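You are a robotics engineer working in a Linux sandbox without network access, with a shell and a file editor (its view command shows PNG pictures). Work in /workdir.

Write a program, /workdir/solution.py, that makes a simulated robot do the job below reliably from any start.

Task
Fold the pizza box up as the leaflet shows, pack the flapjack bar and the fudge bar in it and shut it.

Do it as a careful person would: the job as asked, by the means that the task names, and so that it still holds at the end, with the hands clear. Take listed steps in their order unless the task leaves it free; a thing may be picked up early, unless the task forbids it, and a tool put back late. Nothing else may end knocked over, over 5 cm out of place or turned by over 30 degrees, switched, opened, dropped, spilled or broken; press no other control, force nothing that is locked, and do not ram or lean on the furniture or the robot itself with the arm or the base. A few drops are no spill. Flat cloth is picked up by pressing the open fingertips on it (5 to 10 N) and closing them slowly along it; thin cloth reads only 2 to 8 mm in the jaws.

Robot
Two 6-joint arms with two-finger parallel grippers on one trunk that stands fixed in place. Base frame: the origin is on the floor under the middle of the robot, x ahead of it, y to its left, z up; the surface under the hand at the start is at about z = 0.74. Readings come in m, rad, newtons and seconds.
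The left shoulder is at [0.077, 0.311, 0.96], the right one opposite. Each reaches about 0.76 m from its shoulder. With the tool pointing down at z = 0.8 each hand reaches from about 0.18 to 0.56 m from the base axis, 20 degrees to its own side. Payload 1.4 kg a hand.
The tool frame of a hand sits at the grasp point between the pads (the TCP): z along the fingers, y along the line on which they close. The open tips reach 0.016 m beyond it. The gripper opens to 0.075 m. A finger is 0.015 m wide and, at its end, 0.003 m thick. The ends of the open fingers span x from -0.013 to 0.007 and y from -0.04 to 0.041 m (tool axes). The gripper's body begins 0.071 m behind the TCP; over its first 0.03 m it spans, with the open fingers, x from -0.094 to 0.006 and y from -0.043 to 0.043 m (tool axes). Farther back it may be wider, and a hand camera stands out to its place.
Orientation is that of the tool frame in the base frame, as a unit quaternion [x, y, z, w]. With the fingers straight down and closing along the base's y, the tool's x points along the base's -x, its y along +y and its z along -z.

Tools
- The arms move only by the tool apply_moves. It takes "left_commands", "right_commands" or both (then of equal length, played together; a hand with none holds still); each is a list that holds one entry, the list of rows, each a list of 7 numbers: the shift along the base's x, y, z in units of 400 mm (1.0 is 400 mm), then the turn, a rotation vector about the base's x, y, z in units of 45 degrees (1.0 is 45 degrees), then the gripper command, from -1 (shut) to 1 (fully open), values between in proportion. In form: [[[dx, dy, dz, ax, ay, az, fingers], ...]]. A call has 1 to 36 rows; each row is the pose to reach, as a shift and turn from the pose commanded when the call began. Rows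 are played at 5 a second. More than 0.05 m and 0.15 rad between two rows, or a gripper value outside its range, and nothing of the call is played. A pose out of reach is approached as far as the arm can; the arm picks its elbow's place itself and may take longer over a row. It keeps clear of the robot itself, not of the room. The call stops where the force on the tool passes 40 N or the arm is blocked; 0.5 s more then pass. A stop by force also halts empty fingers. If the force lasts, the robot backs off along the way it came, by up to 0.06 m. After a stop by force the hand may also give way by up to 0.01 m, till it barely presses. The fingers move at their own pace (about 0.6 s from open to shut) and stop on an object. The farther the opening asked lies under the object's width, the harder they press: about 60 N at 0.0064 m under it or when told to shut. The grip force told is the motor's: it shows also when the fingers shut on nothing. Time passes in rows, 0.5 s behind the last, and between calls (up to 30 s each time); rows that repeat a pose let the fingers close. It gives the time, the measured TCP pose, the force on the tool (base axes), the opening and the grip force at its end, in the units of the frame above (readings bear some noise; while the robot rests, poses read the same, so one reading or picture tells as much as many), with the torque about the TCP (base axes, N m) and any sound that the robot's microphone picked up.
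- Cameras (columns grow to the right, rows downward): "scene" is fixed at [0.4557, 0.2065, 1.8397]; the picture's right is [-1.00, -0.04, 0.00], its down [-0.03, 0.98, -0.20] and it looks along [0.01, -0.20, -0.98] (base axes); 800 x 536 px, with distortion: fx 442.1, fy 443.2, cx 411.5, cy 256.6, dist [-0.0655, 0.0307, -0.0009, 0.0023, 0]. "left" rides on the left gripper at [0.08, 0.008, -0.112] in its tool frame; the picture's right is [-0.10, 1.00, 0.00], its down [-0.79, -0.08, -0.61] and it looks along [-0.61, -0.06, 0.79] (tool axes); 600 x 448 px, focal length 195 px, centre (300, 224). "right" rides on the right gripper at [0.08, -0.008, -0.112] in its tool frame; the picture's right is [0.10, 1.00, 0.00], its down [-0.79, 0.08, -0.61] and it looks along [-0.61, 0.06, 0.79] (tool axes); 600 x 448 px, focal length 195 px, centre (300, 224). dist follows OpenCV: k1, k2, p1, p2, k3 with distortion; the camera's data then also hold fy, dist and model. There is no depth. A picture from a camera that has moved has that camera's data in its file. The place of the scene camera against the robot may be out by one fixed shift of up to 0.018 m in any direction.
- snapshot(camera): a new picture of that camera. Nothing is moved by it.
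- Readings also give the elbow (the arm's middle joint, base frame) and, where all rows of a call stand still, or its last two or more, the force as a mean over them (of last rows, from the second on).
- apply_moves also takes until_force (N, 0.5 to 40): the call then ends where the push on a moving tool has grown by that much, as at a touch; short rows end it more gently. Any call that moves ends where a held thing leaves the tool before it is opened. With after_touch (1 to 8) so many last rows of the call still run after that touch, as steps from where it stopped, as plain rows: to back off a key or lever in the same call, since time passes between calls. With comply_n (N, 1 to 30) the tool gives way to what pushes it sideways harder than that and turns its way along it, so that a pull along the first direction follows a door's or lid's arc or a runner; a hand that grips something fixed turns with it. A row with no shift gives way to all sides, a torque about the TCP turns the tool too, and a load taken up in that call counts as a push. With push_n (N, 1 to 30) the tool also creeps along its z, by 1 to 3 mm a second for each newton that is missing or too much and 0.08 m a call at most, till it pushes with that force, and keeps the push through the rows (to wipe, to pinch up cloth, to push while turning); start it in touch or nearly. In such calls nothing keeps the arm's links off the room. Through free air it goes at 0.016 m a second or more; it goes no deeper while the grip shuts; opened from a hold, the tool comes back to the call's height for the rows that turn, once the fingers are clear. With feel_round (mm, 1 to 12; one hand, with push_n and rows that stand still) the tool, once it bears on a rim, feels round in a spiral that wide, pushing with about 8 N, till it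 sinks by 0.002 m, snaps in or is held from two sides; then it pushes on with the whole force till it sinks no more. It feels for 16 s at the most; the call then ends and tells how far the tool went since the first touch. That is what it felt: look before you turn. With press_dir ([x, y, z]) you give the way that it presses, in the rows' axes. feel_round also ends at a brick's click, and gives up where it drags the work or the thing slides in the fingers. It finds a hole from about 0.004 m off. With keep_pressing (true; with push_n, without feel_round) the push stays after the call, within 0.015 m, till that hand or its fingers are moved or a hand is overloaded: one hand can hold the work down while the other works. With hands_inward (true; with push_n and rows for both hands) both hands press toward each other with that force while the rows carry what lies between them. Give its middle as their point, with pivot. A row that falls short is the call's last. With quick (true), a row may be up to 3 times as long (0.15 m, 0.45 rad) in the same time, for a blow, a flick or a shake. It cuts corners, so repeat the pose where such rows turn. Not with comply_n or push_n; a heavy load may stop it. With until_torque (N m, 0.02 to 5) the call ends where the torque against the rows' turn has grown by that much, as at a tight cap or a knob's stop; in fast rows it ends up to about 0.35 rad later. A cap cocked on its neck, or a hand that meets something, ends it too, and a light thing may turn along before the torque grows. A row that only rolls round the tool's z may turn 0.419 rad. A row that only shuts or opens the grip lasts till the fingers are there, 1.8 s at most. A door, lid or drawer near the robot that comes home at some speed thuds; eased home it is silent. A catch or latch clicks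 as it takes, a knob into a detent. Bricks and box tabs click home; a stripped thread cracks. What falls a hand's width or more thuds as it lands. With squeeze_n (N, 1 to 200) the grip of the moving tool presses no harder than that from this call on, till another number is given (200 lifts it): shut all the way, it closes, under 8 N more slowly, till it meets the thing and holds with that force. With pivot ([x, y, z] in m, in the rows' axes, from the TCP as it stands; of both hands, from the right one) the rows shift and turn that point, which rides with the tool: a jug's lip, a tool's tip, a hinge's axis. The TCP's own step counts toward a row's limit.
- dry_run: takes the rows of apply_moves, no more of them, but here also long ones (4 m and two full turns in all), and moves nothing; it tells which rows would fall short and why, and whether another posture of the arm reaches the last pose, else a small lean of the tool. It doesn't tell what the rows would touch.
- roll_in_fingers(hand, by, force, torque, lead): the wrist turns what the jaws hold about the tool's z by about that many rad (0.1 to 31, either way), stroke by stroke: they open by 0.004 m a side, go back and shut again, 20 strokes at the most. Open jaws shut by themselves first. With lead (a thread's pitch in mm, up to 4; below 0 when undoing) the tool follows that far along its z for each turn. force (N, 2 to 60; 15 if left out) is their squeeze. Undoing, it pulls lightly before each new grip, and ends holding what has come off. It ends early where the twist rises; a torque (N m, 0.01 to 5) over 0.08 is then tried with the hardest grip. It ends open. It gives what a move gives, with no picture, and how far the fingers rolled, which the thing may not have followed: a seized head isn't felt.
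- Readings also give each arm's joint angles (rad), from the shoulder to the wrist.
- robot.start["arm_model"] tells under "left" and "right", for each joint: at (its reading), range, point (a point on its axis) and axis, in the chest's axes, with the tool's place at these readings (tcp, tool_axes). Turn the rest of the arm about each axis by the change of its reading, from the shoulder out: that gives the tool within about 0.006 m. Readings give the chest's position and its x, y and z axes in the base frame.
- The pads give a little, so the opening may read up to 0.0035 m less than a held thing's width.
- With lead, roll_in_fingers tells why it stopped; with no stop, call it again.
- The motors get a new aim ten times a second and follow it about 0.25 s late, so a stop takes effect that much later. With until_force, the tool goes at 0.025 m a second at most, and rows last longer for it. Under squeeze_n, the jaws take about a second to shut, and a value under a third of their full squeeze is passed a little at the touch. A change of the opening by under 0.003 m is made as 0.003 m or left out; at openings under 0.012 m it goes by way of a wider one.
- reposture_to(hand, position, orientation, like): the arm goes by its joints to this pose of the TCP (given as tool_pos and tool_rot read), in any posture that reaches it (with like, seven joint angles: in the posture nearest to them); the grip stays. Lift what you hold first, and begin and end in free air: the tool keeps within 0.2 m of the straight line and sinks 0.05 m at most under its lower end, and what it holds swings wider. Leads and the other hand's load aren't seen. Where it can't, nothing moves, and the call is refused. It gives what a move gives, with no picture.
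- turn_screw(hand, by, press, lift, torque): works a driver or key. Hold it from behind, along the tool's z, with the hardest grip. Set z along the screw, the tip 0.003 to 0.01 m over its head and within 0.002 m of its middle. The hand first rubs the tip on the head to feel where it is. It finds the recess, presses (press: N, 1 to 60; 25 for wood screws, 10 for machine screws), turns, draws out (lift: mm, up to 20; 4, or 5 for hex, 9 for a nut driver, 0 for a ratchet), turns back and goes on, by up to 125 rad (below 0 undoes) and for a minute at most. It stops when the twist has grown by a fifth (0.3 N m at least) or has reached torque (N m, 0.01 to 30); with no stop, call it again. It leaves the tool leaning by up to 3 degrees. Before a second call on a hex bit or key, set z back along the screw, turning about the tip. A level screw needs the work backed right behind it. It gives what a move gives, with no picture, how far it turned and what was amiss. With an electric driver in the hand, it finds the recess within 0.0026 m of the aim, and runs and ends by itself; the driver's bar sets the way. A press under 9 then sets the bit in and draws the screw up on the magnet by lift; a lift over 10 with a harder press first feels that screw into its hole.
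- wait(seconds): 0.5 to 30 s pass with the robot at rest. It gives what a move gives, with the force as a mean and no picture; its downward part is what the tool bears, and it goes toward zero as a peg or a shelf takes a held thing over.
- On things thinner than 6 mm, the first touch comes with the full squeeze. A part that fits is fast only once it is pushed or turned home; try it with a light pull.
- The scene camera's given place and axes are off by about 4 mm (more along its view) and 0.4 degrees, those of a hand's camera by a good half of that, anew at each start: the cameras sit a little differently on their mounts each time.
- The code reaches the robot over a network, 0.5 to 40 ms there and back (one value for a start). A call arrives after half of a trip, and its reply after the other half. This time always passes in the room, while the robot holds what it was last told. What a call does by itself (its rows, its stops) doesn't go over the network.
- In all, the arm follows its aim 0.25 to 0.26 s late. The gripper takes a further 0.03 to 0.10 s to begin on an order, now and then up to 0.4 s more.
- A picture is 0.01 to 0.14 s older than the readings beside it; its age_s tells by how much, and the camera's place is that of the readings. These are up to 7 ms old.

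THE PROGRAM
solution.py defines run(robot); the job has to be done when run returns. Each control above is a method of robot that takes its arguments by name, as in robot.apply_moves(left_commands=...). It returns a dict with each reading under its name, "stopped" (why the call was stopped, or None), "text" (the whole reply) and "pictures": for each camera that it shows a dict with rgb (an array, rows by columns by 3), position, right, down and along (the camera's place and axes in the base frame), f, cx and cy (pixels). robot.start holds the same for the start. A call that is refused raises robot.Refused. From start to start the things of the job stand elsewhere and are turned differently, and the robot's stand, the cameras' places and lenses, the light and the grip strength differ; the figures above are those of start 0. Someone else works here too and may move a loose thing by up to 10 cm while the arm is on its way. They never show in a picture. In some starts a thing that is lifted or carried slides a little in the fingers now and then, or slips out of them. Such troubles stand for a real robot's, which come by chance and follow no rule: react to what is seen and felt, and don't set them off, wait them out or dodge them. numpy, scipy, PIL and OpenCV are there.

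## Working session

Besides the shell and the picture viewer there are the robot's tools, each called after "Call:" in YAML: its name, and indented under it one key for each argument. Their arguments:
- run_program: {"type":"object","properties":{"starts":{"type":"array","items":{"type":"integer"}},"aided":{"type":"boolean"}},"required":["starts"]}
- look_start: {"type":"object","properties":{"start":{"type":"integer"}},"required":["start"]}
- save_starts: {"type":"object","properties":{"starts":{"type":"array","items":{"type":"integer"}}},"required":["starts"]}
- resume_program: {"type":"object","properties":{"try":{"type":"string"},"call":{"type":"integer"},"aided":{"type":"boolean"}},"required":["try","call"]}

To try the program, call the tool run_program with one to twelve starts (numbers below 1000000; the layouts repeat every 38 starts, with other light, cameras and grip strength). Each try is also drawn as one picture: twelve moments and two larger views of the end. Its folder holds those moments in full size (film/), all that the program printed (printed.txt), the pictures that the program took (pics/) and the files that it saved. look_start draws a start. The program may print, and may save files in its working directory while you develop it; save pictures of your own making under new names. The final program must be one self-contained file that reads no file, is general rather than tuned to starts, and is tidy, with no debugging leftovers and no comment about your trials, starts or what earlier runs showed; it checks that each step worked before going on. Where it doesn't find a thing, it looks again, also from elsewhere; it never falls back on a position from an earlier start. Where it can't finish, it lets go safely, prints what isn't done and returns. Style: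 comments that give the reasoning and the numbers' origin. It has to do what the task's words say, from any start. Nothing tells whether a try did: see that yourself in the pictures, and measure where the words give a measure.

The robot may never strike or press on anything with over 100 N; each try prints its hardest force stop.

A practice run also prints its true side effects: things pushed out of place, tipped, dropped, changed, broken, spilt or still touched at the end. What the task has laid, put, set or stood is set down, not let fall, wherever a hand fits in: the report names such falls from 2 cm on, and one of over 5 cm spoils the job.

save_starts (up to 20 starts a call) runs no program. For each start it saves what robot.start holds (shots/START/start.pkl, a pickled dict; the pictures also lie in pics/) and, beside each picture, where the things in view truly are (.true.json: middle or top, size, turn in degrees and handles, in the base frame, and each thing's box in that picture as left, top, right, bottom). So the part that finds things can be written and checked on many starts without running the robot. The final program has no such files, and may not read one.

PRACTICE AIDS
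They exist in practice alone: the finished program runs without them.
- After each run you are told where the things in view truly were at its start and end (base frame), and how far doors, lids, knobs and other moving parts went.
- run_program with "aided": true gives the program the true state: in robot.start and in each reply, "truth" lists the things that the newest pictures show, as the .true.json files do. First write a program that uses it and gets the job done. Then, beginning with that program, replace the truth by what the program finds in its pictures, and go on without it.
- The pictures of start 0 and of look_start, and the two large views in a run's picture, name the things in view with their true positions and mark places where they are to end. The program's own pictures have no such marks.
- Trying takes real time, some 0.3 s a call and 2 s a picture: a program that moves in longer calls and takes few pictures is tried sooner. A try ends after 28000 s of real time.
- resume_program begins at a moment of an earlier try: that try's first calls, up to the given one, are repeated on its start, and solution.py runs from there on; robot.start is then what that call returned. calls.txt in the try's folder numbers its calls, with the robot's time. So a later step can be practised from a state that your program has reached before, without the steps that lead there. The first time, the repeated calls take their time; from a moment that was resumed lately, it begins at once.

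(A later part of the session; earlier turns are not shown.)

```bash
cd /workdir; cat src/g_place.py src/h_lid.py src/i_bars.py src/j_job.py; cat dev/dbg.py
```

```text
# ---------------------------------------------------------------- moving the box about
SIDES=('side+','side-')
def wall_pose(st,name,h,sign,along,pitch,slant,w=30,up=0):
    """The jaws astride a standing wall, 17 mm down from its top."""
    a=st.ang[name]; return Jaws(st,name,h,sign,along,pitch).pose(0,arc(36,a)+[0,up],a-90+slant,w)
def handles(st): return [n for n in SIDES if st.ang[n]>50]
def plan_shift(b,st,goal,draws=100):
    """The best grip on a side wall for the way to the goal, or for as much of it as one grip can do."""
    here=place_of(st); best=(-np.inf,)
    for part in(1,0.7,0.45,0.25):
        states=[st,placed(st,here+way(here,goal)*part)]; cards=[Card(s) for s in states]
        def score(name,*how):
            keys=[(wall_pose(s,name,*how,up=up),c,(name,)) for up in(0,45) for s,c in zip(states,cards)]
            return rate(b,how[0],keys)-0.05*abs(how[3])-0.25*abs(how[4])-0.03*abs(how[2])
        value,how=search(score,handles(st),list(HANDS),[1,-1],(-55,55),(-45,45),(-15,20),draws=2*draws)
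        best=max(best,(min(value,3)+part,how,part),key=lambda f:f[0])
        if value>3: break
    return best
def drag(b,h,start,end,press):
    """Slide a thing under the fingertips, which grip better than the table does (friction 0.7 or more against 0.55). Returns how far they went."""
    shift=follow(b,h,[start.but(Z*14)],step=14); push=(0.55*unit(end.point()-start.point())-Z)*press
    down=start.but(shift*0.7,f=-Z*press); b.go(h,down,down,step=6); before=b.here(h).point(start.at); rep(b,h,'on')
    last=end.but(shift*0.7,f=push); b.go(h,down.but(f=push),last,last,step=12); moved=b.here(h).point(start.at)-before; rep(b,h,'dragged')
    b.go(h,end.but(Z*5),end.but(Z*60),step=14); return moved
def plan_slide(b,st,goal,draws=100):
    """The flat blank is slid by the middle of its area, 65 mm behind the middle of the floor, so that it hardly turns."""
    there=placed(st,[*goal[:2],place_of(st)[2]]); cards=[Card(st),Card(there)]
    def score(h,u,v,*lean):
        keys=[(hold_pose(s,h,u,v,0,*lean,up=up),c,('base','back')) for up in(0,50) for s,c in zip((st,there),cards)]
        return rate(b,h,keys)-0.05*np.hypot(*lean[:2])-0.01*abs(lean[2])-0.1*np.hypot(u+65,v)
    return *search(score,list(HANDS),(-120,0),(-50,50),(-20,45),(-30,30),(-100,100),draws=2*draws),there
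def slide_blank(b,goal):
    value,(h,u,v,*lean),there=plan_slide(b,b.est.box(),goal); log('slide',I(place_of(b.est.box())),'->',I(goal),'%.0f'%value,h,I([u,v,*lean]))
    if value<-8: raise Stuck('no hand can slide the blank')
    make_way(b,OTHER[h]); b.travel(h,hold_pose(b.est.box(),h,u,v,0,*lean,up=60)); st=observe(b,h)
    b.outcomes=({},); moved=drag(b,h,*(hold_pose(s,h,u,v,0,*lean) for s in(st,there)),9)
    b.est.locate(place_of(st)+moved*[1,1,0],12); review(b,h)
def shift_box(b,goal):
    """Slide the box to the goal by a side wall."""
    if not handles(b.est.box()): return slide_blank(b,goal)
    for _ in range(4):
        st=b.est.box()
        if np.linalg.norm(way(place_of(st),goal)*[1,1,3])<20: return
        value,how,part=plan_shift(b,st,goal); h=how[1]; log('shift',I(place_of(st)),'->',I(goal),fmt((value,how)),how[0],part)
        if value<-8: raise Stuck('no hand can take the box by a wall')
        make_way(b,OTHER[h]); let_go(b,h); b.travel(h,wall_pose(st,*how,w=45,up=45))
        st=observe(b,h); here=place_of(st); change=way(here,goal)*part; grasp=wall_pose(st,*how); shut=grasp.but(w=0)
        b.go(h,wall_pose(st,*how,w=45,up=45),grasp,step=14,free=True); b.play({h:between(grasp,shut,4)+[shut]*3},squeeze_n=12); rep(b,h,'grasp')
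        states=[placed(st,here+change*t) for t in np.linspace(0,1,int(np.linalg.norm(change*[1,1,4])/14)+2)]
        b.outcomes=({},); arrived=b.play({h:[wall_pose(s,*how,w=0,up=4) for s in states]+[wall_pose(states[-1],*how,w=0)]*2}); rep(b,h,'there')
        end=states[-1] if arrived else min(states,key=lambda s:np.linalg.norm(wall_pose(s,*how).tcp-b.here(h).tcp))
        b.go(h,wall_pose(end,*how,w=30),wall_pose(end,*how,w=45,up=45),step=12,squeeze_n=200,again=1,carry_on=True)
        b.est.locate(place_of(end),7); review(b,h)
def rim_points(st):
    """Points along all edges of the card, in the box's own frame."""
    F=frames(st.ang); return np.array([F[NAMES[int(i)]][1]+F[NAMES[int(i)]][0][:,:2]@(u,v) for i,u,v,_,_ in SAMP[::4]])
def elbow_room(b,points,place):
    """How far (mm) the card at this place keeps from the chest, the leaflet and each bar, and from hanging too far over the table's edge."""
    P=points@rot(Z,place[2]).T+[*place[:2],TABLE]; solid=beyond(P,b.room.solids()).min(0); edge=b.room.on_table(P)
    return np.r_[solid-[10,20,10,10][:len(solid)],edge.min()+65,edge[points[:,0]>-95].min()+25]
def find_place(b,st,step,now):
    """A place to which the box can be slid and where the step has more room than `now`. The likeliest places are tried first."""
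    here=place_of(st); points=rim_points(st); tight=np.minimum(elbow_room(b,points,here)-3,0); best=(now+4,None); tried=[]
    places=PLACES if handles(st) else PLACES[PLACES[:,2]==60]*[1,1,0]+here*Z
    for place in places[np.argsort(step.unease(places)+(0.01 if handles(st) else 0.1)*np.linalg.norm((places-here)*[1,1,2],axis=1))]:
        if any(np.linalg.norm((place-p)*[1,1,2.5])<38 for p in tried+[here]) or elbow_room(b,points,place).min()<0: continue
        if any((elbow_room(b,points,here+way(here,place)*t)<tight).any() for t in(0.5,0.25,0.75,0.12,0.37,0.62,0.87)): continue
        tried.append(place); best=max(best,(step.plan(b,placed(st,place),70)[0],place),key=lambda f:f[0])
        if best[0]>=step.good+3*(len(tried)<5) and best[1] is not None or len(tried)>=16: break
    log('  places',len(tried),'best %.0f'%best[0])
    return best[1]
PLACES=np.stack(np.meshgrid(np.arange(320,581,15.),np.arange(-230,71,15.),np.arange(15,126,7.5)),-1).reshape(-1,3)
def unease(u,middle,spread):
    """Ranks places by how far the box's point `u` along its length, and its heading, are from the middle of a region where the planners find most room."""
    def rank(places):
        a=np.radians(places[:,2]); return (((places+u*np.c_[np.cos(a),np.sin(a),0*a]-middle)/spread)**2).sum(1)
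    return rank
FOR_TRAY,FOR_WINGS,FOR_LID=unease(0,(415,-70,75),(45,110,40)),unease(-240,(365,-150,55),(40,70,28)),unease(0,(430,-50,90),(80,120,15))
# ---------------------------------------------------------------- the back wall and the lid
def raised(total): return {'back':min(total,90),'lid':max(total-90,0)}
def wing_pose(st,total,goal,name,h,sign,reach,first,last,w=24,out=0,pull=0):
    """The jaws astride a standing wing. They close along the back crease, so the wing may pivot between the pads as the lid rises."""
    F,t=with_angles(st,{**raised(total),name:90}).frames()[name]; p=t+F@[-144.6-reach-pull,np.sign(PANELS[name][1][1])*(82+26),0]
    y=st.R[:,1]*sign; R=rot(st.R[:,1],first+(last-first)*total/goal)@np.array([cross(y,-Z),y,-Z]).T
    return Pt(p-R[:,2]*out,R,w,(-3,0,4),-F[:,0]*pull/3)
def plan_raise(b,st,goal,draws=100):
    stages=(0,goal/2,goal); cards=[Card(with_angles(st,raised(a))) for a in stages]
    def keys(name,*how):
        return [(wing_pose(st,0,goal,name,*how,w=36,out=50),cards[0],()),*((wing_pose(st,a,goal,name,*how,w=10),c,(name,'flap')) for a,c in zip(stages,cards)),(wing_pose(st,goal*0.55,goal,name,*how,w=30,out=50),Card(with_angles(st,raised(goal*0.55))),())]
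    def plan(h):
        score,(name,*how)=search(lambda name,*x:rate(b,h,keys(name,h,*x))-0.2*x[3]-0.03*x[2],['wing+','wing-'],[1,-1],(100,138),(-35,15),(-15,45),draws=2*draws)
        return score,[h,name]+how,keys(name,h,*how),((-35,40),(-55,55),0)
    return best_pair(b,st,[plan(h) for h in HANDS],draws)
def raise_lid(b,plan,goal):
    """Crease the back wall: lift the lid by a wing, keep it up, and let it back until the crease is slack."""
    _,(h,name,*how),hold=plan; take_hold(b,h,hold)
    def pose(a,**k): return wing_pose(st,a,goal,name,h,*how,**k)
    st=b.est.box(); b.travel(h,pose(0,w=36,out=50)); st=observe(b,h)
    b.outcomes=({'back':(5,45),'lid':(-5,5)},{'back':(-2,8),name:(40,100)})
    shift=follow(b,h,[pose(0,w=36,out=25)],step=14); shift=follow(b,h,[pose(0,w=30)],shift*0.8,step=10); shut=pose(0,w=0).but(shift*0.5)
    b.go(h,shut,shut,shut,shut,step=3,squeeze_n=8); rep(b,h,'grasp'); last=0
    for a in np.linspace(0,goal,5)[1:]:
        if b.width(h)<1.2: break
        shift=follow(b,h,[pose(t,w=0,pull=4) for t in np.linspace(last,a,6)[1:]],shift*0.7,step=14,most=14); last=a; rep(b,h,'%.0f'%a)
    else: b.wait(5)
    b.go(h,*(pose(a,w=0,pull=2) for a in np.linspace(last,last*0.55,10)[1:]),step=16,again=1,carry_on=True); rep(b,h,'back')
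    b.go(h,pose(last*0.55,w=26),pose(last*0.55,w=30,out=50),step=14,squeeze_n=200,again=1,carry_on=True)
    review(b,h)
def lid_pose(J,total,lean,gap=0,push=0):
    """Shut fingers behind the lid: under its front edge at first, then sliding down to its middle."""
    face=max(total,104+lean)
    tip=arc(53,min(total,90))+arc(173,total)-arc(np.interp(total,[10,40,70,115],[32,40,42,93]),face)+arc(1.3+3*np.cos(np.radians(face-90-lean)),face-90)
    return J.pose(0,(tip[0]+gap,max(tip[1],5)),lean,0,arc(push,total+90))
def overhang(st):
    """How far outside the lid the fingers must come down: beyond the flap, and beyond a back wall that leans out."""
    back,total=np.radians([st.ang['back'],min(lid_angle(st),90)])
    return 38+45*max(np.cos(np.radians(lid_angle(st)+st.ang['flap'])),0)+53*max(np.cos(back)-np.cos(total),0)
def lid_angle(st): return st.ang['back']+st.ang['lid']
def plan_swing(b,st,h,draws=100):
    now=min(lid_angle(st),140); stages=[a for a in(70,110,130) if a>now-6]; cards=[Card(st)]+[Card(with_angles(st,raised(a))) for a in stages]
    def keys(sign,along,pitch,lean):
        J=Jaws(st,'back',h,sign,along,pitch); first=lid_pose(J,now-6,lean,gap=overhang(st))
        return [(first.but(Z*65),cards[0],()),(first,cards[0],())]+[(lid_pose(J,a,lean),c,NAMES) for a,c in zip(stages,cards[1:])]
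    score,how=search(lambda *x:rate(b,h,keys(*x))-0.1*abs(x[1])-0.03*abs(x[2])-0.3*abs(x[3]+40),[1,-1],(-30,30),(-45,45),(-48,-32),draws=2*draws)
    value=min(score,plan_tuck(b,st,OTHER[h],b.bulk(h,lid_pose(Jaws(st,'back',h,*how[:3]),165,how[3])),draws//2)[0]) if score>-15 else score
    return value,[h]+how,keys(*how),RIM
def plan_shut(b,st,draws=100): return best_pair(b,st,[plan_swing(b,st,h,draws) for h in HANDS],draws)
def tuck_pose(J,rise,flap,arm,gap=0,push=0):
    """Shut fingers on the flap's outer face, `arm` from its crease, while the lid stands `rise` degrees above level."""
    tip=[-183.2,53]+arc(173,rise)+arc(arm,rise-flap)+arc(3.8+gap,rise-flap+90)
    return J.pose(0,tip,-16,0,arc(-push,rise-flap+90))
def plan_tuck(b,st,h,other,draws=150):
    now=st.ang['flap']; stages=((21,now,34),(21,111,29),(11,101,29)); cards=[Card(with_angles(st,{**raised(180-e),'flap':a})) for e,a,_ in stages]
    def score(sign,along,pitch):
        J=Jaws(st,'front',h,sign,along,pitch)
        keys=[(tuck_pose(J,*stages[0],gap=25),cards[0],())]+[(tuck_pose(J,*a),c,('flap','lid','top','inner','front')) for a,c in zip(stages,cards)]
        return rate(b,h,keys,other)-0.15*abs(along)-0.05*abs(pitch)
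    return search(score,[1,-1],(-25,25),(-45,45),draws=draws)
AJAR=({'back':(35,75),'lid':(25,70),'flap':(35,75)},{'back':(84,92),'lid':(70,86),'flap':(20,100)},{'back':(5,50),'lid':(-5,20),'flap':(35,75)})
CLOSED={'back':(86,91),'lid':(87,95),'flap':(86,92)}
def shut_lid(b,plan):
    """Swing the lid over with one hand, turn its flap down with the other, and press it home."""
    _,(*how,lean),hold=plan; h=how[0]; g=OTHER[h]; take_hold(b,h,hold)
    st=b.est.box(); b.travel(h,lid_pose(Jaws(st,'back',*how),min(lid_angle(st),140)-6,lean,gap=overhang(st)).but(Z*65))
    st=observe(b,h); K=Jaws(st,'back',*how); now=min(lid_angle(st),140)-6
    def pose(a,**k): return lid_pose(K,a,lean,**k)
    b.outcomes=AJAR; b.checked=False
    shift=follow(b,h,[pose(now,gap=overhang(st))],step=14); shift=follow(b,h,[pose(now)],shift*0.7,step=10); rep(b,h,'under')
    for a in(40,70,110,130,159):
        if a>150: b.holding.pop(g); pt=b.aim[g].but(f=(0,0,0)); b.go(g,pt,pt.but(st.R@[15,0,10]),pt.but(st.R@[60,0,40]),step=20)
        if a>now: shift=follow(b,h,[pose(t,push=1) for t in np.linspace(now,a,int((a-now)/5)+2)[1:]],shift*0.7,step=14 if a<150 else 7,most=10); now=a; rep(b,h,str(a))
    for n,a in raised(159).items(): b.est.expect(n,a,3)
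    b.doubts=()
    b.est.loosen(place=4,yaw=1.5,creases=1.5)
    try: tuck_flap(b,g,lambda a,push:pose(a,push=push).but(shift)); b.outcomes=(CLOSED,*AJAR)
    except Stuck as why: log('tuck:',why); b.go(h,*(pose(a) for a in range(150,100,-10)),step=14)
    b.go(h,b.aim[h].but(Z*3,f=(0,0,0)),b.aim[h].but(Z*75,f=(0,0,0)),step=10); b.wait(5); b.doubts=AJAR; review(b,h)
def tuck_flap(b,g,lid):
    """While the other hand keeps the lid 21 degrees open, push the flap upright; then both go down until the front wall has it."""
    h=OTHER[g]; st=b.est.box(); value,how=plan_tuck(b,st,g,b.bulk(h,b.aim[h],lid(170,0))); log('tuck',fmt((value,how)))
    b.travel(g,tuck_pose(Jaws(st,'front',g,*how),21,st.ang['flap'],34,gap=30))
    st=observe(b,g,steady=False); J=Jaws(st,'front',g,*how); rise=180-lid_angle(st); now=st.ang['flap']
    pt=tuck_pose(J,rise,now,34,gap=6); shift=settle(b,g,pt,follow(b,g,[pt],step=12)); rep(b,g,'on')
    def pose(t): return tuck_pose(J,rise,now+(rise+90-now)*t,34-5*t,gap=-3*t,push=0.5+3.5*t)
    for t in(0.5,1):
        shift=follow(b,g,[pose(k) for k in np.linspace(t-0.5,t,4)],shift*0.8,step=5,most=10); rep(b,g,str(t))
    shift=settle(b,g,pose(1),shift,most=12); rep(b,g,'set'); steps=np.linspace(rise,11,6)[1:]
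    b.play({g:[tuck_pose(J,e,e+90,29,gap=-3,push=4).but(shift) for e in steps],h:[lid(180-e,2) for e in steps]},again=1); rep(b,g,'in'); rep(b,h,'in')
    b.go(h,lid(174,3),step=3); rep(b,h,'deeper')
    b.go(g,tuck_pose(J,11,101,29,gap=6).but(Z*3),tuck_pose(J,11,101,29,gap=40).but(Z*40),step=10)
    pt=lid(180,9); b.go(h,pt,pt,pt,step=3,again=1); rep(b,h,'home'); b.wait(4); b.go(h,lid(178,0),step=10)
def check_lid(b):
    """Card creeps back for some seconds, so the lid is looked at again after a quarter of a minute without a hand on it."""
    for h in HANDS: make_way(b,h)
    b.wait(15); b.outcomes=(CLOSED,*AJAR); take_stock(b); b.checked=True
# ---------------------------------------------------------------- the bars
def bar_pose(place,floor,h,sign,along,pitch,slant,w,up=0):
    """The jaws across a bar that lies at (x, y, heading), the lower fingertip 3 mm above what it lies on."""
    a=heading(place[2]); y=cross(Z,a)*sign; R=rot(a,slant)@rot(y,pitch)@np.array([cross(y,-Z),y,-Z]).T
    low=(SHUT[:,:3]@R[2]+SHUT[:,4]*BAR[1]/2*R[2,1]-SHUT[:,3]).min(); at=np.array([-2.,0,9])
    return Pt([*(place[:2]+a[:2]*along),floor+3-low+at@R[2]+up],R,w,at)
def in_box(st,place):
    """A place in the room as seen in the box's frame."""
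    return np.array([*((np.array([*place[:2],0])-st.c)@st.R)[:2],place[2]-place_of(st)[2]])
< truncated lines 185-217 >
...ay([*place[:2],TABLE])); yield b.look(h); make_way(b,h)
    for vw in views():
        score,*place=find_bar(vw,name); log('seek',name,'%.2f'%score,I(place),tbar(name))
        if score>0.42: return note_bar(b,name,place)
    raise Stuck('the %s bar was not found'%name)
def draw_poses(place,h,along,bearing,far,*lean):
    """Shut fingertips on top of a bar, and the same `far` mm nearer to the shoulder."""
    p=np.array([*place[:2],TABLE+BAR[2]])+heading(place[2])*along; R=leaning(h,p,*lean); at=TIP-X*10*ramp(R[2,0],-0.1,0.1)
    return [Pt(p+heading(azimuth(shoulder(h)-p)+bearing)*d,R,0,at) for d in(0,far)]
def plan_draw(b,st,name,draws=100):
    """A bar pulled by a point near one end swings round behind it, into line with the arm, which suits the grasp."""
    card=Card(st); lies=np.array(b.room.bars[name],float); rim=(rim_points(st)@st.R.T+st.c)*[1,1,0]+Z*TABLE
    def score(h,*how):
        start,end=draw_poses(lies,h,*how); m=min(b.spare(h,pt,card,(),bar=name) for pt in(start,end,start.but(Z*35)))
        if m<-15: return m
        P=np.linspace(start.point(),end.point(),4)[1:]-Z*BAR[2]-heading(lies[2])*how[0]/2
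        free=min(cdist(P,rim).min(),beyond(P,b.room.solids(name)).min(),b.room.on_table(P).min())-62
        return min(m,6)+0.3*min(free,0)-0.06*max(np.linalg.norm((P[-1]-shoulder(h))[:2])-540,0)-0.05*abs(abs(how[0])-25)-0.02*how[2]
    return max((search(score,[h],(-38,38),(-60,60),(50,180),(15,60),(-35,35),(-112,112),draws=3*draws) for h in HANDS),key=lambda f:f[0])
def draw_bar(b,name):
    """Bring a bar that is too far off for a grasp nearer. 4 N on its top leaves no dent."""
    value,(h,*how)=plan_draw(b,b.est.box(),name); log('draw %.0f'%value,h,I(how)); make_way(b,OTHER[h]); let_go(b,h)
    b.travel(h,draw_poses(b.room.bars[name],h,*how)[0].but(Z*40))
    if sight_bar(b,h,name): b.room.bars[name]+=drag(b,h,*draw_poses(b.room.bars[name],h,*how),4)*[1,1,0]; seek_bar(b,name)
def sight_bar(b,h,name):
    """Measure the bar's place from the hand above it. False if it has been moved, so that the plan no longer holds."""
    score,*place=find_bar(b.look(h),name); lies=np.array(b.room.bars[name],float); log('bar %.2f'%score,I(place),I(lies),tbar(name))
    if score<0.42: seek_bar(b,name); return False
    change=way(lies,place); change[2]=(change[2]+90)%180-90; b.room.bars[name]=lies+change
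    return np.linalg.norm(change*[1,1,2])<30
def pack_bar(b,name):
    """Take a bar across its width with 5 N, which leaves no dent, and set it down in the box."""
    plan=plan_bar(b,b.est.box(),name); log(fmt(plan))
    if plan[0]<0.5 and b.tries['pack the '+name]<4: return draw_bar(b,name)
    h,slot,flip,*how=plan[1]; make_way(b,OTHER[h]); let_go(b,h); lies=np.array(b.room.bars[name],float)
    def pick(w,**k): return bar_pose(lies,TABLE,h,*how,w,**k)
    def put(w,**k): return bar_pose(in_room(b.est.box(),slot)+[0,0,flip],TABLE+THICK,h,*how,w,**k)
    def held(): return abs(b.width(h)-BAR[1])<7
    def carry(*pts,step=14): return b.go(h,*(pt.but(grip=30) for pt in pts),step=step) and held()
    b.travel(h,pick(OPEN,up=60))
    if not sight_bar(b,h,name): return
    lies=b.room.bars[name]
    shift=follow(b,h,[pick(OPEN,up=25)],step=14); follow(b,h,[pick(OPEN)],shift*0.8,step=10); rep(b,h,'down')
    b.go(h,pick(54),step=5); b.go(h,*[pick(48).but(grip=30)]*6,squeeze_n=5); rep(b,h,'grip'); del b.room.bars[name]
    if not held(): b.go(h,pick(OPEN),step=12,squeeze_n=200)
    elif carry(pick(48,up=100)) and carry(*b.route(h,put(48,up=100))[1],step=30):
        b.est.see(b.look(h)); rep(b,h,'over')
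        if carry(put(48,up=75),put(48,up=12),put(48,up=-3),put(48,up=-3),step=10) or b.here(h).tcp[2]<TABLE+35:
            rep(b,h,'set'); b.go(h,put(60),put(60),step=12,squeeze_n=200)
    if b.aim[h].grip<40 and held(): carry(pick(48,up=100),pick(48,up=-3),pick(48,up=-3)); b.go(h,pick(60),pick(60),step=12,squeeze_n=200)
    b.go(h,b.aim[h].but(Z*max(TABLE+95-b.aim[h].point()[2],0),w=60),step=12,squeeze_n=200,again=1,carry_on=True); b.room.bars[name]=lies
    vw=b.look(h); b.est.see(vw); score,*place=find_bar(b.est.view(h,vw.pic,vw.tool),name); log('bar %.2f'%score,I(in_box(b.est.box(),place)),I(slot),tbar(name))
    if score>0.42: note_bar(b,name,place)
    else: seek_bar(b,name)
# ---------------------------------------------------------------- the job
# plan(body, state, draws) gives (worth, ...); do(body, plan) carries it out; a plan worth less than `good` asks for a better place; `unease` ranks the places.
Step=namedtuple('Step','name plan do good unease')
EARS,WINGS=('bear+','bear-','fear+','fear-'),('wing+','wing-')
def pinching(name,least,most,good,unease):
    return Step('pinch '+name,lambda b,st,draws:plan_pinch(b,st,name,draws),lambda b,plan:fold_flap(b,name,plan[1],least,most),good,unease)
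def scooping(verb,name,unease,goal,force,seconds):
    return Step(verb+name,lambda b,st,draws:plan_scoop(b,st,name,goal,draws),lambda b,plan:scoop(b,name,plan,goal,force,seconds),6,unease)
def sweeping(verb,name,unease,goal,seconds):
    return Step(verb+name,lambda b,st,draws:plan_ear(b,st,name,goal,draws),lambda b,plan:fold_ear(b,name,plan,goal,seconds),5,unease)
def next_step(b):
    """The first thing that is still to be done. An angle that is aimed for is eased by 2 degrees with each go, down to what will just do."""
    st=b.est.box(); a=st.ang
    def lacks(step,name,aim,least): return a[name]<max(aim-2*b.tries[step+name],least)
    if not b.locked:
        if not handles(st): return pinching(max(SIDES,key=lambda n:plan_pinch(b,st,n)[0]+a[n]-3*b.tries['pinch '+n]),66,145,0,FOR_TRAY)
        for n in SIDES:
            if lacks('pinch ',n,66,55) and max(a['fear'+n[-1]],a['bear'+n[-1]])<30: return pinching(n,66,145,6,FOR_TRAY)
        for n in SIDES:
            if max(a['fear'+n[-1]],a['bear'+n[-1]])<30 and lacks('crease ',n,83,76): return scooping('crease ',n,FOR_TRAY,147,24,4)
        for n in EARS:
            if lacks('turn ',n,*((84,74) if n[0]=='b' else (76,70))): return sweeping('turn ',n,FOR_TRAY,*((160,4) if n[0]=='b' else (142,2)))
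        if a['front']+bend(st,'inner')<21: return pinching('inner',21,70,3,FOR_TRAY)
        for n in SIDES:
            if not wedged(st) and lacks('true ',n,84,79): return scooping('true ',n,FOR_TRAY,102,0,1)
        return Step('roll the front',plan_roll,roll_over,6,FOR_TRAY)
    if lid_angle(st)<11:
        for n in EARS[:2]:
            if lacks('true ',n,88,82): return sweeping('true ',n,FOR_TRAY,166,4)
        for n in WINGS:
            if lacks('pinch ',n,66,55): return pinching(n,66,145,6,FOR_WINGS)
        for n in WINGS:
            if lacks('crease ',n,89,83): return scooping('crease ',n,FOR_WINGS,158,0,5)
        if lacks('pinch ','flap',48,40): return pinching('flap',48,102,6,FOR_LID)
        return Step('raise the back',lambda b,st,draws:plan_raise(b,st,80,draws),lambda b,plan:raise_lid(b,plan,80),4,FOR_LID)
    for n in BARS:
        if n not in b.room.bars and n not in b.packed: return Step('find the '+n,lambda b,st,draws:(0,),lambda b,plan:seek_bar(b,n),0,None)
        if n not in b.packed: return Step('pack the '+n,lambda b,st,draws:(0,),lambda b,plan:pack_bar(b,n),0,None)
    if lid_angle(st)<174 or a['flap']<80: return Step('shut the lid',plan_shut,shut_lid,6,FOR_LID)
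    if not b.checked: return Step('check the lid',lambda b,st,draws:(0,),lambda b,plan:check_lid(b),0,None)
def take_step(b,step):
    """Plan the step, move the box first if that gives the hands more room, and do it."""
    st=b.est.box(); plan=step.plan(b,st,100)
    if -40<plan[0]<step.good: plan=max(plan,step.plan(b,st,220),key=lambda f:f[0])
    if plan[0]<step.good and b.tries['shift for '+step.name]<2:
        log(step.name,'only %.0f'%plan[0]); b.tries['shift for '+step.name]+=1; place=find_place(b,st,step,plan[0])
        if place is not None: return shift_box(b,place)
    b.tries[step.name]+=1; told(b,step,plan)
    if plan[0]<-14: raise Stuck('there is no room for it')
    step.do(b,plan)
def do_job(b):
    """Returns what could not be done, or None."""
    survey(b); lost=False; troubles=0
    while troubles<25:
        try:
            if lost: lost=False; refind(b)
            if b.outcomes: take_stock(b)
            step=next_step(b)
            if step is None: return None
            if b.tries[step.name]>=6: break
            take_step(b,step)
        except Stuck as why: log('STUCK',why); troubles+=1; lost=isinstance(why,Lost); come_clear(b)
    return next_step(b).name
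def run(robot):
    b=Body(robot); work(b)
def work(b):
    try: left=do_job(b)
    except(Stuck,b.robot.Refused) as why: left=str(why)
    come_clear(b)
    for h in HANDS:
        with suppress(Stuck):
            if b.room: b.play({h:b.route(h,rest_pose(h))[1]},squeeze_n=200)
    print('Not done: %s, and what follows it.'%left if left else 'The box is folded, packed and shut.')
import pickle,builtins,os,time
np.set_printoptions(suppress=True,linewidth=200,precision=1)
TRUE={'front':'front wall','top':'wall top','inner':'inner wall','back':'back wall','lid':'lid','flap':'lid flap','side+':'right side','side-':'left side','fear+':'right front ear','fear-':'left front ear','bear+':'right back ear','bear-':'left back ear','wing+':'right lid wing','wing-':'left lid wing'}
_f=open('out.txt','w')
_stuck=[0]
def log(*a): _stuck[0]+=a[:1]==('STUCK',); builtins.print(*a,file=_f,flush=True)
def I(v): return ','.join('%.0f'%x for x in np.ravel(v)).replace('-0','0')
def I1(v): return ','.join('%.1f'%x for x in np.ravel(v))
def fmt(r): return '%.0f:'%r[0]+','.join(x[0] if isinstance(x,str) else I(x) for x in r[1])
def tdict(r): return {t['name'].replace('pizza box ',''):t for t in r.get('truth',[])}
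def tang(r):
    T=tdict(r); return {n:T[m]['now'] for n,m in TRUE.items() if m in T}
def truth_state(r):
    T=tdict(r)
    if 'pizza box' not in T: return None
    c=np.array(T['pizza box']['centre'])*1000; a=T['pizza box']['yaw']-90
    st=State([c[0],c[1],740],rot(Z,a),tang(r)); st.tilt=T['pizza box']['tilt']
    A=[];Bq=[]
    for n in('front','back','side+','side-'):
        if TRUE[n] in T: A.append([*PANELS[n][1],0]); Bq.append(np.array(T[TRUE[n]]['pivot'])*1000)
    if len(A)>=3 and st.tilt<1:
        A=np.array(A+[[0,0,0]]);Bq=np.array(Bq+[c]); a=A[:,0]+1j*A[:,1]; b=Bq[:,0]+1j*Bq[:,1]
        th=np.angle(((b-b.mean())*np.conj(a-a.mean())).sum()); cc=b.mean()-a.mean()*np.exp(1j*th)
        st.c[:2]=cc.real,cc.imag; st.R=turn([0,0,th])
    return st
_was={}; _shot=[None]; _cnt=[0]; _priors=[]
def tell(r): _shot[0]=r; _priors.clear()
def tstr(r):
    st=truth_state(r); out=[]
    for k,v in tang(r).items():
        if abs(v-_was.get(k,0))>=1.5: out.append('%s=%.0f'%(k,v)); _was[k]=v
    if st:
        B=np.r_[st.c[:2],azimuth(st.R[:,0])]
        if (abs(B-_was.get('B',0))>[4,4,2]).any(): out.append('B'+I(B)); _was['B']=B
        if st.tilt: out.append('TILT%s'%st.tilt)
    return ' '.join(out)
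def rep(b,h,tag='',at=None):
    st=b.est.box(); me=b.here(h); aim=b.aim[h]; at=aim.at if at is None else at
    loc=lambda p:(p-st.c)@st.R
    log('   ',tag,h[0],I(loc(me.point(at))),'e',I(loc(me.point(at))-loc(aim.point(at)) if getattr(b,'err_t',0)!=b.last['time_s'] else -b.err@st.R),'F',I(np.array(b.last[h+'_force'])@st.R),'w%.0f/%.0f'%(b.width(h),b.last[h+'_finger_force']),'|',tstr(b.last))
def draw(st,vw,sc=1):
    im=cv2.resize(vw.pic['rgb'][...,::-1],None,fx=sc,fy=sc); A=measure(st,vw,st.frames(),3)
    if A is None: return im
    E,q,n,idx,sil,ppm,d,good=A
    for qq,s,g in zip(q,sil,good): cv2.circle(im,tuple(int(x) for x in (qq+0.5)*sc),1,((255,0,0) if s else (255,255,0)) if g else (0,0,255),-1)
    return im
_STD=('stops so far','stopped in row','time_s','left_','right_','chest','right joints','left joints')
_note0=Body.note
def _note(s):
    _note0(s)
    x=[l for l in s.last['text'].split('\n') if not l.startswith(_STD)]
    if x or s.last['stopped']: log('   !!',(s.last['stopped'] or '').replace('the force on the tool passed its','').replace('; the commanded p','|')[11:62],[l.replace('hand out of reach, approached as far as the arm can','OOR')[:130] for l in x] or '')
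Body.note=_note
_see0=Belief.see
def _see(s,vw,*a,**k):
    _priors.append((s.x.copy(),s.P.copy(),a,k)); return _see0(s,vw,*a,**k)
Belief.see=_see
def record(b,vw,seen):
    _cnt[0]+=1; st=b.est.box(); T=truth_state(_shot[0]); bad=[]
    vw.p,vw.R=b.est.camera(vw.name,vw.pic,vw.tool,b.est.x)
    if T:
        d=way(place_of(T),place_of(st))
        if (abs(d)>[9,9,2]).any(): bad.append('B'+I(d))
    bad+=['%s:%.0f~%.0f'%(n,st.ang[n],b.est.doubt(n)) for n,a in tang(_shot[0]).items() if abs(st.ang[n]-a)>(4.5 if n not in('top','inner') else 12)]
    im=draw(st,vw); cv2.putText(im,'v%d'%_cnt[0],(250,16),0,0.55,(0,255,255),1); cv2.imwrite('v%03d_%s.jpg'%(_cnt[0],vw.name),im,[1,80])
    pickle.dump((vw.name,{**vw.pic,'rgb':cv2.imencode('.png',vw.pic['rgb'])[1],'grey':cv2.imencode('.png',(vw.grey*255).astype(np.uint8))[1],'edge':b.room.edge},vw.tool,[(x,P.astype(np.float32),a,k) for x,P,a,k in _priors[:3]],T and(place_of(T),T.ang)),open('v%03d.pkl'%_cnt[0],'wb'))
    log('  v%d%s'%(_cnt[0],vw.name[0]),{True:'',False:'FAIL',None:'none'}[seen],'%.2f/%d'%(vw.share,vw.count),tstr(_shot[0]) if T else '~'+bstr(st),'ERR '+' '.join(bad) if bad else '')
_bel={}
def bstr(st):
    out=[]
    for k,v in st.ang.items():
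        if abs(v-_bel.get(k,0))>=2.5: out.append('%s=%.0f'%(k,v)); _bel[k]=v
    if (abs(place_of(st)-_bel.get('B',0))>[5,5,2]).any(): out.append('B'+I(place_of(st))); _bel['B']=place_of(st)
    return ' '.join(out)
_n=[0]
def told(b,step,plan):
    log('#%s'%step.name,fmt(plan) if len(plan)>1 and plan[1] else plan[0],'hold '+I(plan[2]) if len(plan)>2 and plan[2] else '','t%.0f cpu%.0f'%(b.last['time_s'],time.process_time()))
_take0=take_step
def take_step(b,step):
    if b.tries[step.name]>=4 or _stuck[0]>=7: log('GIVE UP',step.name); b.tries[step.name]=9; return
    _n[0]+=1; save(b,str(_n[0])); log('@%d %s'%(_n[0],b.last['time_s'])); _take0(b,step)
def save(b,name):
    d={k:v for k,v in b.__dict__.items() if k not in('robot','last','vw')}; est=d.pop('est'); aim=d.pop('aim'); d['room']=d['room'].__dict__
    pickle.dump((d,est.__dict__,{h:a.__dict__ for h,a in aim.items()}),open('ck_%s.pkl'%name,'wb'))
def load(robot,path):
    b=Body.__new__(Body); d,e,aim=pickle.load(open(path,'rb')); b.outcomes=(); b.checked=False; b.__dict__.update(d); b.robot=robot; b.last=robot.start
    r=Room.__new__(Room); r.__dict__.update(b.room); b.room=r
    b.est=Belief.__new__(Belief); b.est.__dict__.update(e); b.aim={}
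    for h,a in aim.items(): b.aim[h]=Pt.__new__(Pt); b.aim[h].__dict__.update(a)
    return b
def resume(robot,run,n):
    'run: folder name'
    global survey
    import glob
    b=load(robot,'/workdir/runs/%s/ck_%d.pkl'%(run,n)); survey=lambda b:None; _n[0]=n-1; return b
def tbar(name):
    t=tdict(_shot[0]).get(name+' bar'); return 'true '+I([*np.array(t['centre'])*1000,t['yaw'],t.get('tilt',0)]) if t else ''
```

```bash
cd /workdir; sed -n 9,44p src/i_bars.py; cat dev/step.sh dev/sh.sh dev/sum.sh; sh dev/step.sh 075_start2 pack | cut -c1-220 | head -60
```

```text
    return np.array([*((np.array([*place[:2],0])-st.c)@st.R)[:2],place[2]-place_of(st)[2]])
def in_room(st,spot): return np.array([*(st.c+st.R@[*spot[:2],0])[:2],spot[2]+place_of(st)[2]])
def bar_rim(place,wider=0):
    """Points round a bar's outline at the table's height."""
    corners=np.array(rectangle(BAR[0],BAR[1]+2*wider)[0]); P=np.linspace(corners,np.roll(corners,1,0),5).reshape(-1,2)
    return np.c_[P,0*P[:,0]]@rot(Z,place[2]).T+[*place[:2],TABLE]
def to_walls(spot):
    """The least distance from a bar in the box to a wall; the rolled front takes 10 mm off the floor."""
    P=bar_rim(spot); return min(82-P[:,0].max(),87+P[:,0].min(),85-abs(P[:,1]).max())
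def free_slots(b):
    """Places for a bar, side by side with the other one, with 12 mm between them for a finger. 34 mm off the middle leaves as much room to the wall."""
    def free(spot): return all(beyond(bar_rim(spot,12),block([*p[:2],TABLE],p[2],BAR/2)).min()>0 for p in b.packed.values())
    slots=([(*arc(off,a)-[2,0],a+90) for off in(34,39,44)] for a in(0,90,180,270))
    return [spot for row in slots for spot in list(filter(free,row))[:1]]
def plan_bar(b,st,name,draws=100):
    card=Card(st); lies=np.array(b.room.bars[name],float); slots=free_slots(b); floor=TABLE+THICK
    def score(h,slot,flip,*how):
        goal=in_room(st,slot)+[0,0,flip]; m=np.inf
        for pt,touch in((bar_pose(lies,TABLE,h,*how,OPEN),('base','lid','back')),(bar_pose(goal,floor,h,*how,60),('base',)),(bar_pose(goal,floor,h,*how,60,up=75),()),(bar_pose(lies,TABLE,h,*how,OPEN,up=40),())):
            m=min(m,b.spare(h,pt,card,touch,bar=name))
            if m<-15: break
        return min(m,8)-0.04*abs(how[2])-0.3*abs(how[3])-0.15*abs(how[1])
    return max((search(score,[h],slots,[0,180],[1,-1],(-25,25),(-60,60),(-12,12),draws=2*draws) for h in HANDS),key=lambda f:f[0])
def note_bar(b,name,place):
    """Book a bar as packed if it lies well inside the box and leaves room for the other one."""
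    spot=in_box(b.est.box(),place); b.room.bars.pop(name,None); b.packed[name]=spot
    if to_walls(spot)<5 or len(b.packed)<2 and not free_slots(b): del b.packed[name]; b.room.bars[name]=place
def seek_bar(b,name):
    """Look for a bar with the scene camera, then with a hand's camera where it was last."""
    for g in HANDS: make_way(b,g)
    def views():
        yield from scene_views(b)
        for place in filter(np.any,[b.room.bars.get(name,0),place_of(b.est.box())]):
            h=min(HANDS,key=lambda h:abs(shoulder(h)[1]-place[1])); go_to_view(b,h,np.array([*place[:2],TABLE])); yield b.look(h); make_way(b,h)
    for vw in views():
        score,*place=find_bar(vw,name); log('seek',name,'%.2f'%score,I(place),tbar(name))
# sh dev/step.sh RUN PATTERN : the logs of all steps whose name matches
for n in $(grep -B8 "^#$2" runs/$1/out.txt | awk -v p="^#$2" '/^@/{n=substr($1,2)} $0~p{print n}'); do sh dev/sh.sh $1 $n $n ${3:-150} | grep -v '^  v[0-9]*[lr]  [0-9./]*  $' | grep -v '^  places\| only '; done
# sh dev/sh.sh RUNDIR-PREFIX FROM TO : the log of steps FROM..TO, refusals folded
awk -v a=$2 -v b=$3 '/^@/{n=substr($1,2)+0} n>=a&&n<=b' runs/$1/out.txt | awk '/OOR/{k++; if(k>1) next} !/OOR/{if(k>1) print "   (" k " OOR)"; k=0} {print}' | sed -e "s/(row [0-9]*: the arm //" -e 's/ | $//' | cut -c1-${4:-150}
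# brief: steps, troubles, wrong estimates
for d in runs/$1*; do echo == $d; grep -E '^#|STUCK|FAIL|GIVE|only|^shift|^slide|^draw|refind|TILT[5-9]|TILT[1-9][0-9]|blocked|OOR|click|seek' $d/out.txt | sed -E -e 's/ hold .* t/ t/' -e 's/ cpu.*//' -e 's/^(#[^:]*):([lr]),[^ ]*/\1\2/' -e "s/.*(left|right) OOR.*(other arm|body|posture|joint [0-9]).*/OOR \1 \2/" -e 's/^(shift .* -> [^ ]*) .*/\1/' -e 's/.*heard: (.*).\]/\1/' | uniq -c | sed -E 's/^ *1 //; s/^ *([0-9]+) /\1x /' | cut -c1-${2:-80} | tr '\n' ';' | sed 's/  */ /g'; echo; tail -1 $d/printed.txt; done
@32 1191.1
#pack the flapjack 0  t1191 cpu183
6:l,-2,34,180,0,1,0,-14,-5
bar 0.64 596,216,60 600,216,58 true 594,215,748,-124,0
    down l 216,-88,20 e -1,0,7 F 1,10,1 w75/0 | lid=-1
    grip l 218,-88,12 e 1,-1,-1 F 0,1,1 w49/3
    over l -1,35,108 e 2,1,-8 F -4,-11,0 w47/6
    set l 1,37,23 e 2,3,11 F 1,0,5 w47/7
bar 0.79 -2,40,2 -2,34,180 true 438,23,751,82,0
@33 1227.8
#pack the fudge 0  t1228 cpu186
-51:r,-2,-34,360,180,1,-25,-60,-12
draw 3 left 25,-22,140,41,-27,83
bar 0.61 684,72,74 688,72,74 true 683,70,748,73,0
    on l 112,-197,14 e 1,-1,-2 F -1,1,4 w0/43
    dragged l 188,-72,1 e 4,5,-16 F 0,-7,-2 w0/43
seek fudge 0.61 684,72,78 true 681,74,748,75,0
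@34 1246.8
#pack the fudge 0  t1247 cpu188
-57:r,-2,-34,360,180,1,-25,-60,-12
draw 3 left 25,-22,134,44,-29,26
bar 0.42 680,68,78 684,72,78 true 681,74,748,75,0
    on l 108,-194,15 e 3,-1,-3 F 0,0,5 w0/43
    dragged l 183,-74,1 e 6,6,-17 F -1,-5,0 w0/44
seek fudge 0.61 680,72,78 true 677,77,748,76,0
@35 1264.2
#pack the fudge 0  t1264 cpu191
-53:r,-2,-34,360,180,1,-25,-60,-12
draw 3 left 25,-23,131,45,17,-16
bar 0.43 676,76,74 680,72,78 true 677,77,748,76,0
    on l 112,-193,15 e -1,-3,-3 F 2,5,4 w0/39
    dragged l 187,-70,2 e 3,10,-17 F -3,-4,-1 w0/38 | top=79 side-=91 B432,47,107
seek fudge 0.61 680,72,78 true 677,77,748,76,0
@36 1281.2
#pack the fudge 0  t1281 cpu194
-53:r,-2,-34,360,180,1,-25,-60,-12
STUCK no clear way for the right arm
GIVE UP pack the fudge
```

```bash
cd /workdir; sh dev/step.sh 075_start6 roll 200 | cut -c1-200 | head -120
```

```text
@25 750.5
#roll the front 9:l,1,45,-20,-34 hold -41,5,0,15,14,2 t750 cpu131
    hold r -42,6,1 e -2,0,-2 F -2,1,27 w0/43
    80 l 158,46,42 e 4,1,-4 F 5,-1,-3 w0/43 | front=13 top=11 inner=47
    115 l 117,48,74 e -5,3,5 F 8,5,3 w18/0 | front=53 inner=49
    148 l 79,48,78 e -5,3,3 F 4,3,6 w59/0 | front=85 inner=45 fear+=88 fear-=88
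    180 l 64,48,62 e 4,3,2 F 6,4,8 w56/0 | front=93 top=17 inner=68 fear+=105 fear-=102
    205 l 63,48,59 e 3,3,14 F 8,5,15 w37/0 | inner=71 side+=80
    down l 96,50,56 e 4,9,41 F 10,4,26 w36/0 | top=21 fear-=104
    hard l 86,43,59 e -6,1,45 F 1,4,21 w0/43 | front=94 top=24 inner=60 fear+=121 fear-=117
  v83l  0.50/124 front=53 top=10 inner=40 fear+=84 fear-=82 B378,-235,84 ERR top:39~4 inner:55~7
  v84l  0.73/74  ERR top:39~4 inner:54~8
  v85l  0.84/105  ERR top:37~5 inner:53~15
  v86l  0.81/74  ERR top:35~4
  v87l  0.86/191  ERR top:34~4 inner:20~4
@28 873.0
#roll the front 9:l,1,45,-20,-32 hold -41,0,0,5,14,16 t873 cpu154
  v94r  0.86/204 front=50 inner=38 ERR top:31~3 inner:19~3
    hold r -41,-1,1 e 1,-4,-2 F 1,-1,21 w0/43
  v95l  0.84/142  ERR top:31~3 inner:19~3
    115 l 113,48,74 e -9,3,5 F 4,2,2 w19/0 | front=65 fear-=84
    148 l 84,46,73 e 0,1,-1 F 5,3,4 w60/0 | front=85 top=12 inner=47 side-=81 fear+=88 fear-=88
    180 l 70,47,60 e 10,2,0 F 5,3,7 w55/0 | front=93 top=23 inner=70 fear+=105 fear-=105
    205 l 67,46,58 e 7,1,12 F 10,7,15 w39/0
    down l 97,47,55 e 12,5,41 F 10,4,25 w35/0 | top=25
    hard l 87,42,59 e -2,-2,45 F 1,2,19 w0/43 | top=29 inner=58 fear+=113 fear-=113
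  v96l  0.81/171 front=54 top=13 inner=40 fear+=84 fear-=82 B378,-255,86 ERR front:49~13 top:26~5
  v97l  0.85/94  ERR front:48~2
  v98l  0.74/95  ERR front:49~2
@29 931.8
#roll the front 11:l,1,29,-28,-35 hold -42,-17,0,-2,23,99 t932 cpu166
    hold r -44,-16,1 e -3,-1,-1 F -1,1,21 w0/43
    115 l 113,33,74 e -9,5,5 F 3,2,1 w20/0 | front=63
    148 l 86,31,73 e 2,2,-1 F 5,3,1 w59/0 | front=80 top=17 inner=50 fear+=87 fear-=87
    180 l 67,31,60 e 7,3,0 F 7,4,7 w55/0 | front=92 top=26 inner=66 fear+=98 fear-=97
    205 l 58,27,56 e -1,-2,10 F 10,6,11 w37/0 | top=25 inner=74
    down l 90,27,40 e -2,1,26 F 8,3,20 w34/1 | top=21 inner=100 side-=82 fear+=92 fear-=92
    hard l 88,23,42 e -5,-4,28 F 0,1,14 w19/42 | front=90 top=25 inner=115 side+=84 side-=84 fear+=90 fear-=90
    down l 89,29,-2 e -2,3,-16 F 10,3,14 w36/5 | top=30 inner=117
    hard l 86,26,3 e -7,-1,-12 F 2,0,2 w20/47 | top=42 inner=123 side+=87 side-=87
   !!  ['left OOR: row 13 would meet the other arm; short by 0.005 m and 0.017 rad)']
   (2 OOR)
    down l 93,33,-3 e 1,7,-17 F 8,2,21 w34/0 | top=33 inner=120
    hard l 86,28,3 e -7,1,-12 F -2,-2,3 w20/46 | top=43 inner=123
  v101l FAIL 0.43/61 top=37 B351,-202,87 TILT10 ERR B25,-50,-1 top:78~3 inner:100~3 side+:82~5 side-:82~5 fear+:82~5 fear-:82~5
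STUCK the box is not as expected
refind 0.63 308,64,97 {'front': (11, 39), 'top': (11, 39), 'inner': (21, 49), 'side+': (72, 92), 'side-': (72, 92), 'fear+': (72, 92), 'fear-': (72, 92)}
  v102r FAIL 0.40/69 front=53 top=20 inner=72 side+=81 side-=83 fear+=84 fear-=82 B313,70,95 TILT10 ERR front:25~7 inner:35~7
  v103r  0.65/89 TILT10 ERR B3,3,2 front:25~5 inner:35~6
  v104l  0.60/61 TILT10 ERR front:46~3 top:40~4 inner:57~6
  v105l FAIL 0.51/99 TILT10 ERR front:46~3 top:40~4 inner:57~6
STUCK the box is not as expected
refind 0.91 304,68,97 {}
  v106r FAIL 0.33/114 TILT10 ERR front:46~4 inner:57~4
  v107r  0.66/118 TILT10 ERR front:48~5 top:42~6 inner:59~4
@31 1120.1
#roll the front -4:l,1,-30,6,-40 hold -33,0,0,19,2,-30 t1120 cpu233
  v111r FAIL 0.29/91 TILT10 ERR front:45~8 top:39~3 inner:56~3
STUCK the box is not as expected
refind 0.91 304,68,96 {}
  v112r FAIL 0.35/110 TILT10 ERR front:45~4 top:39~4 inner:56~4
  v113r  0.75/134 TILT10 ERR front:44~4 top:37~4 inner:55~4 side-:89~1
GIVE UP roll the front
```

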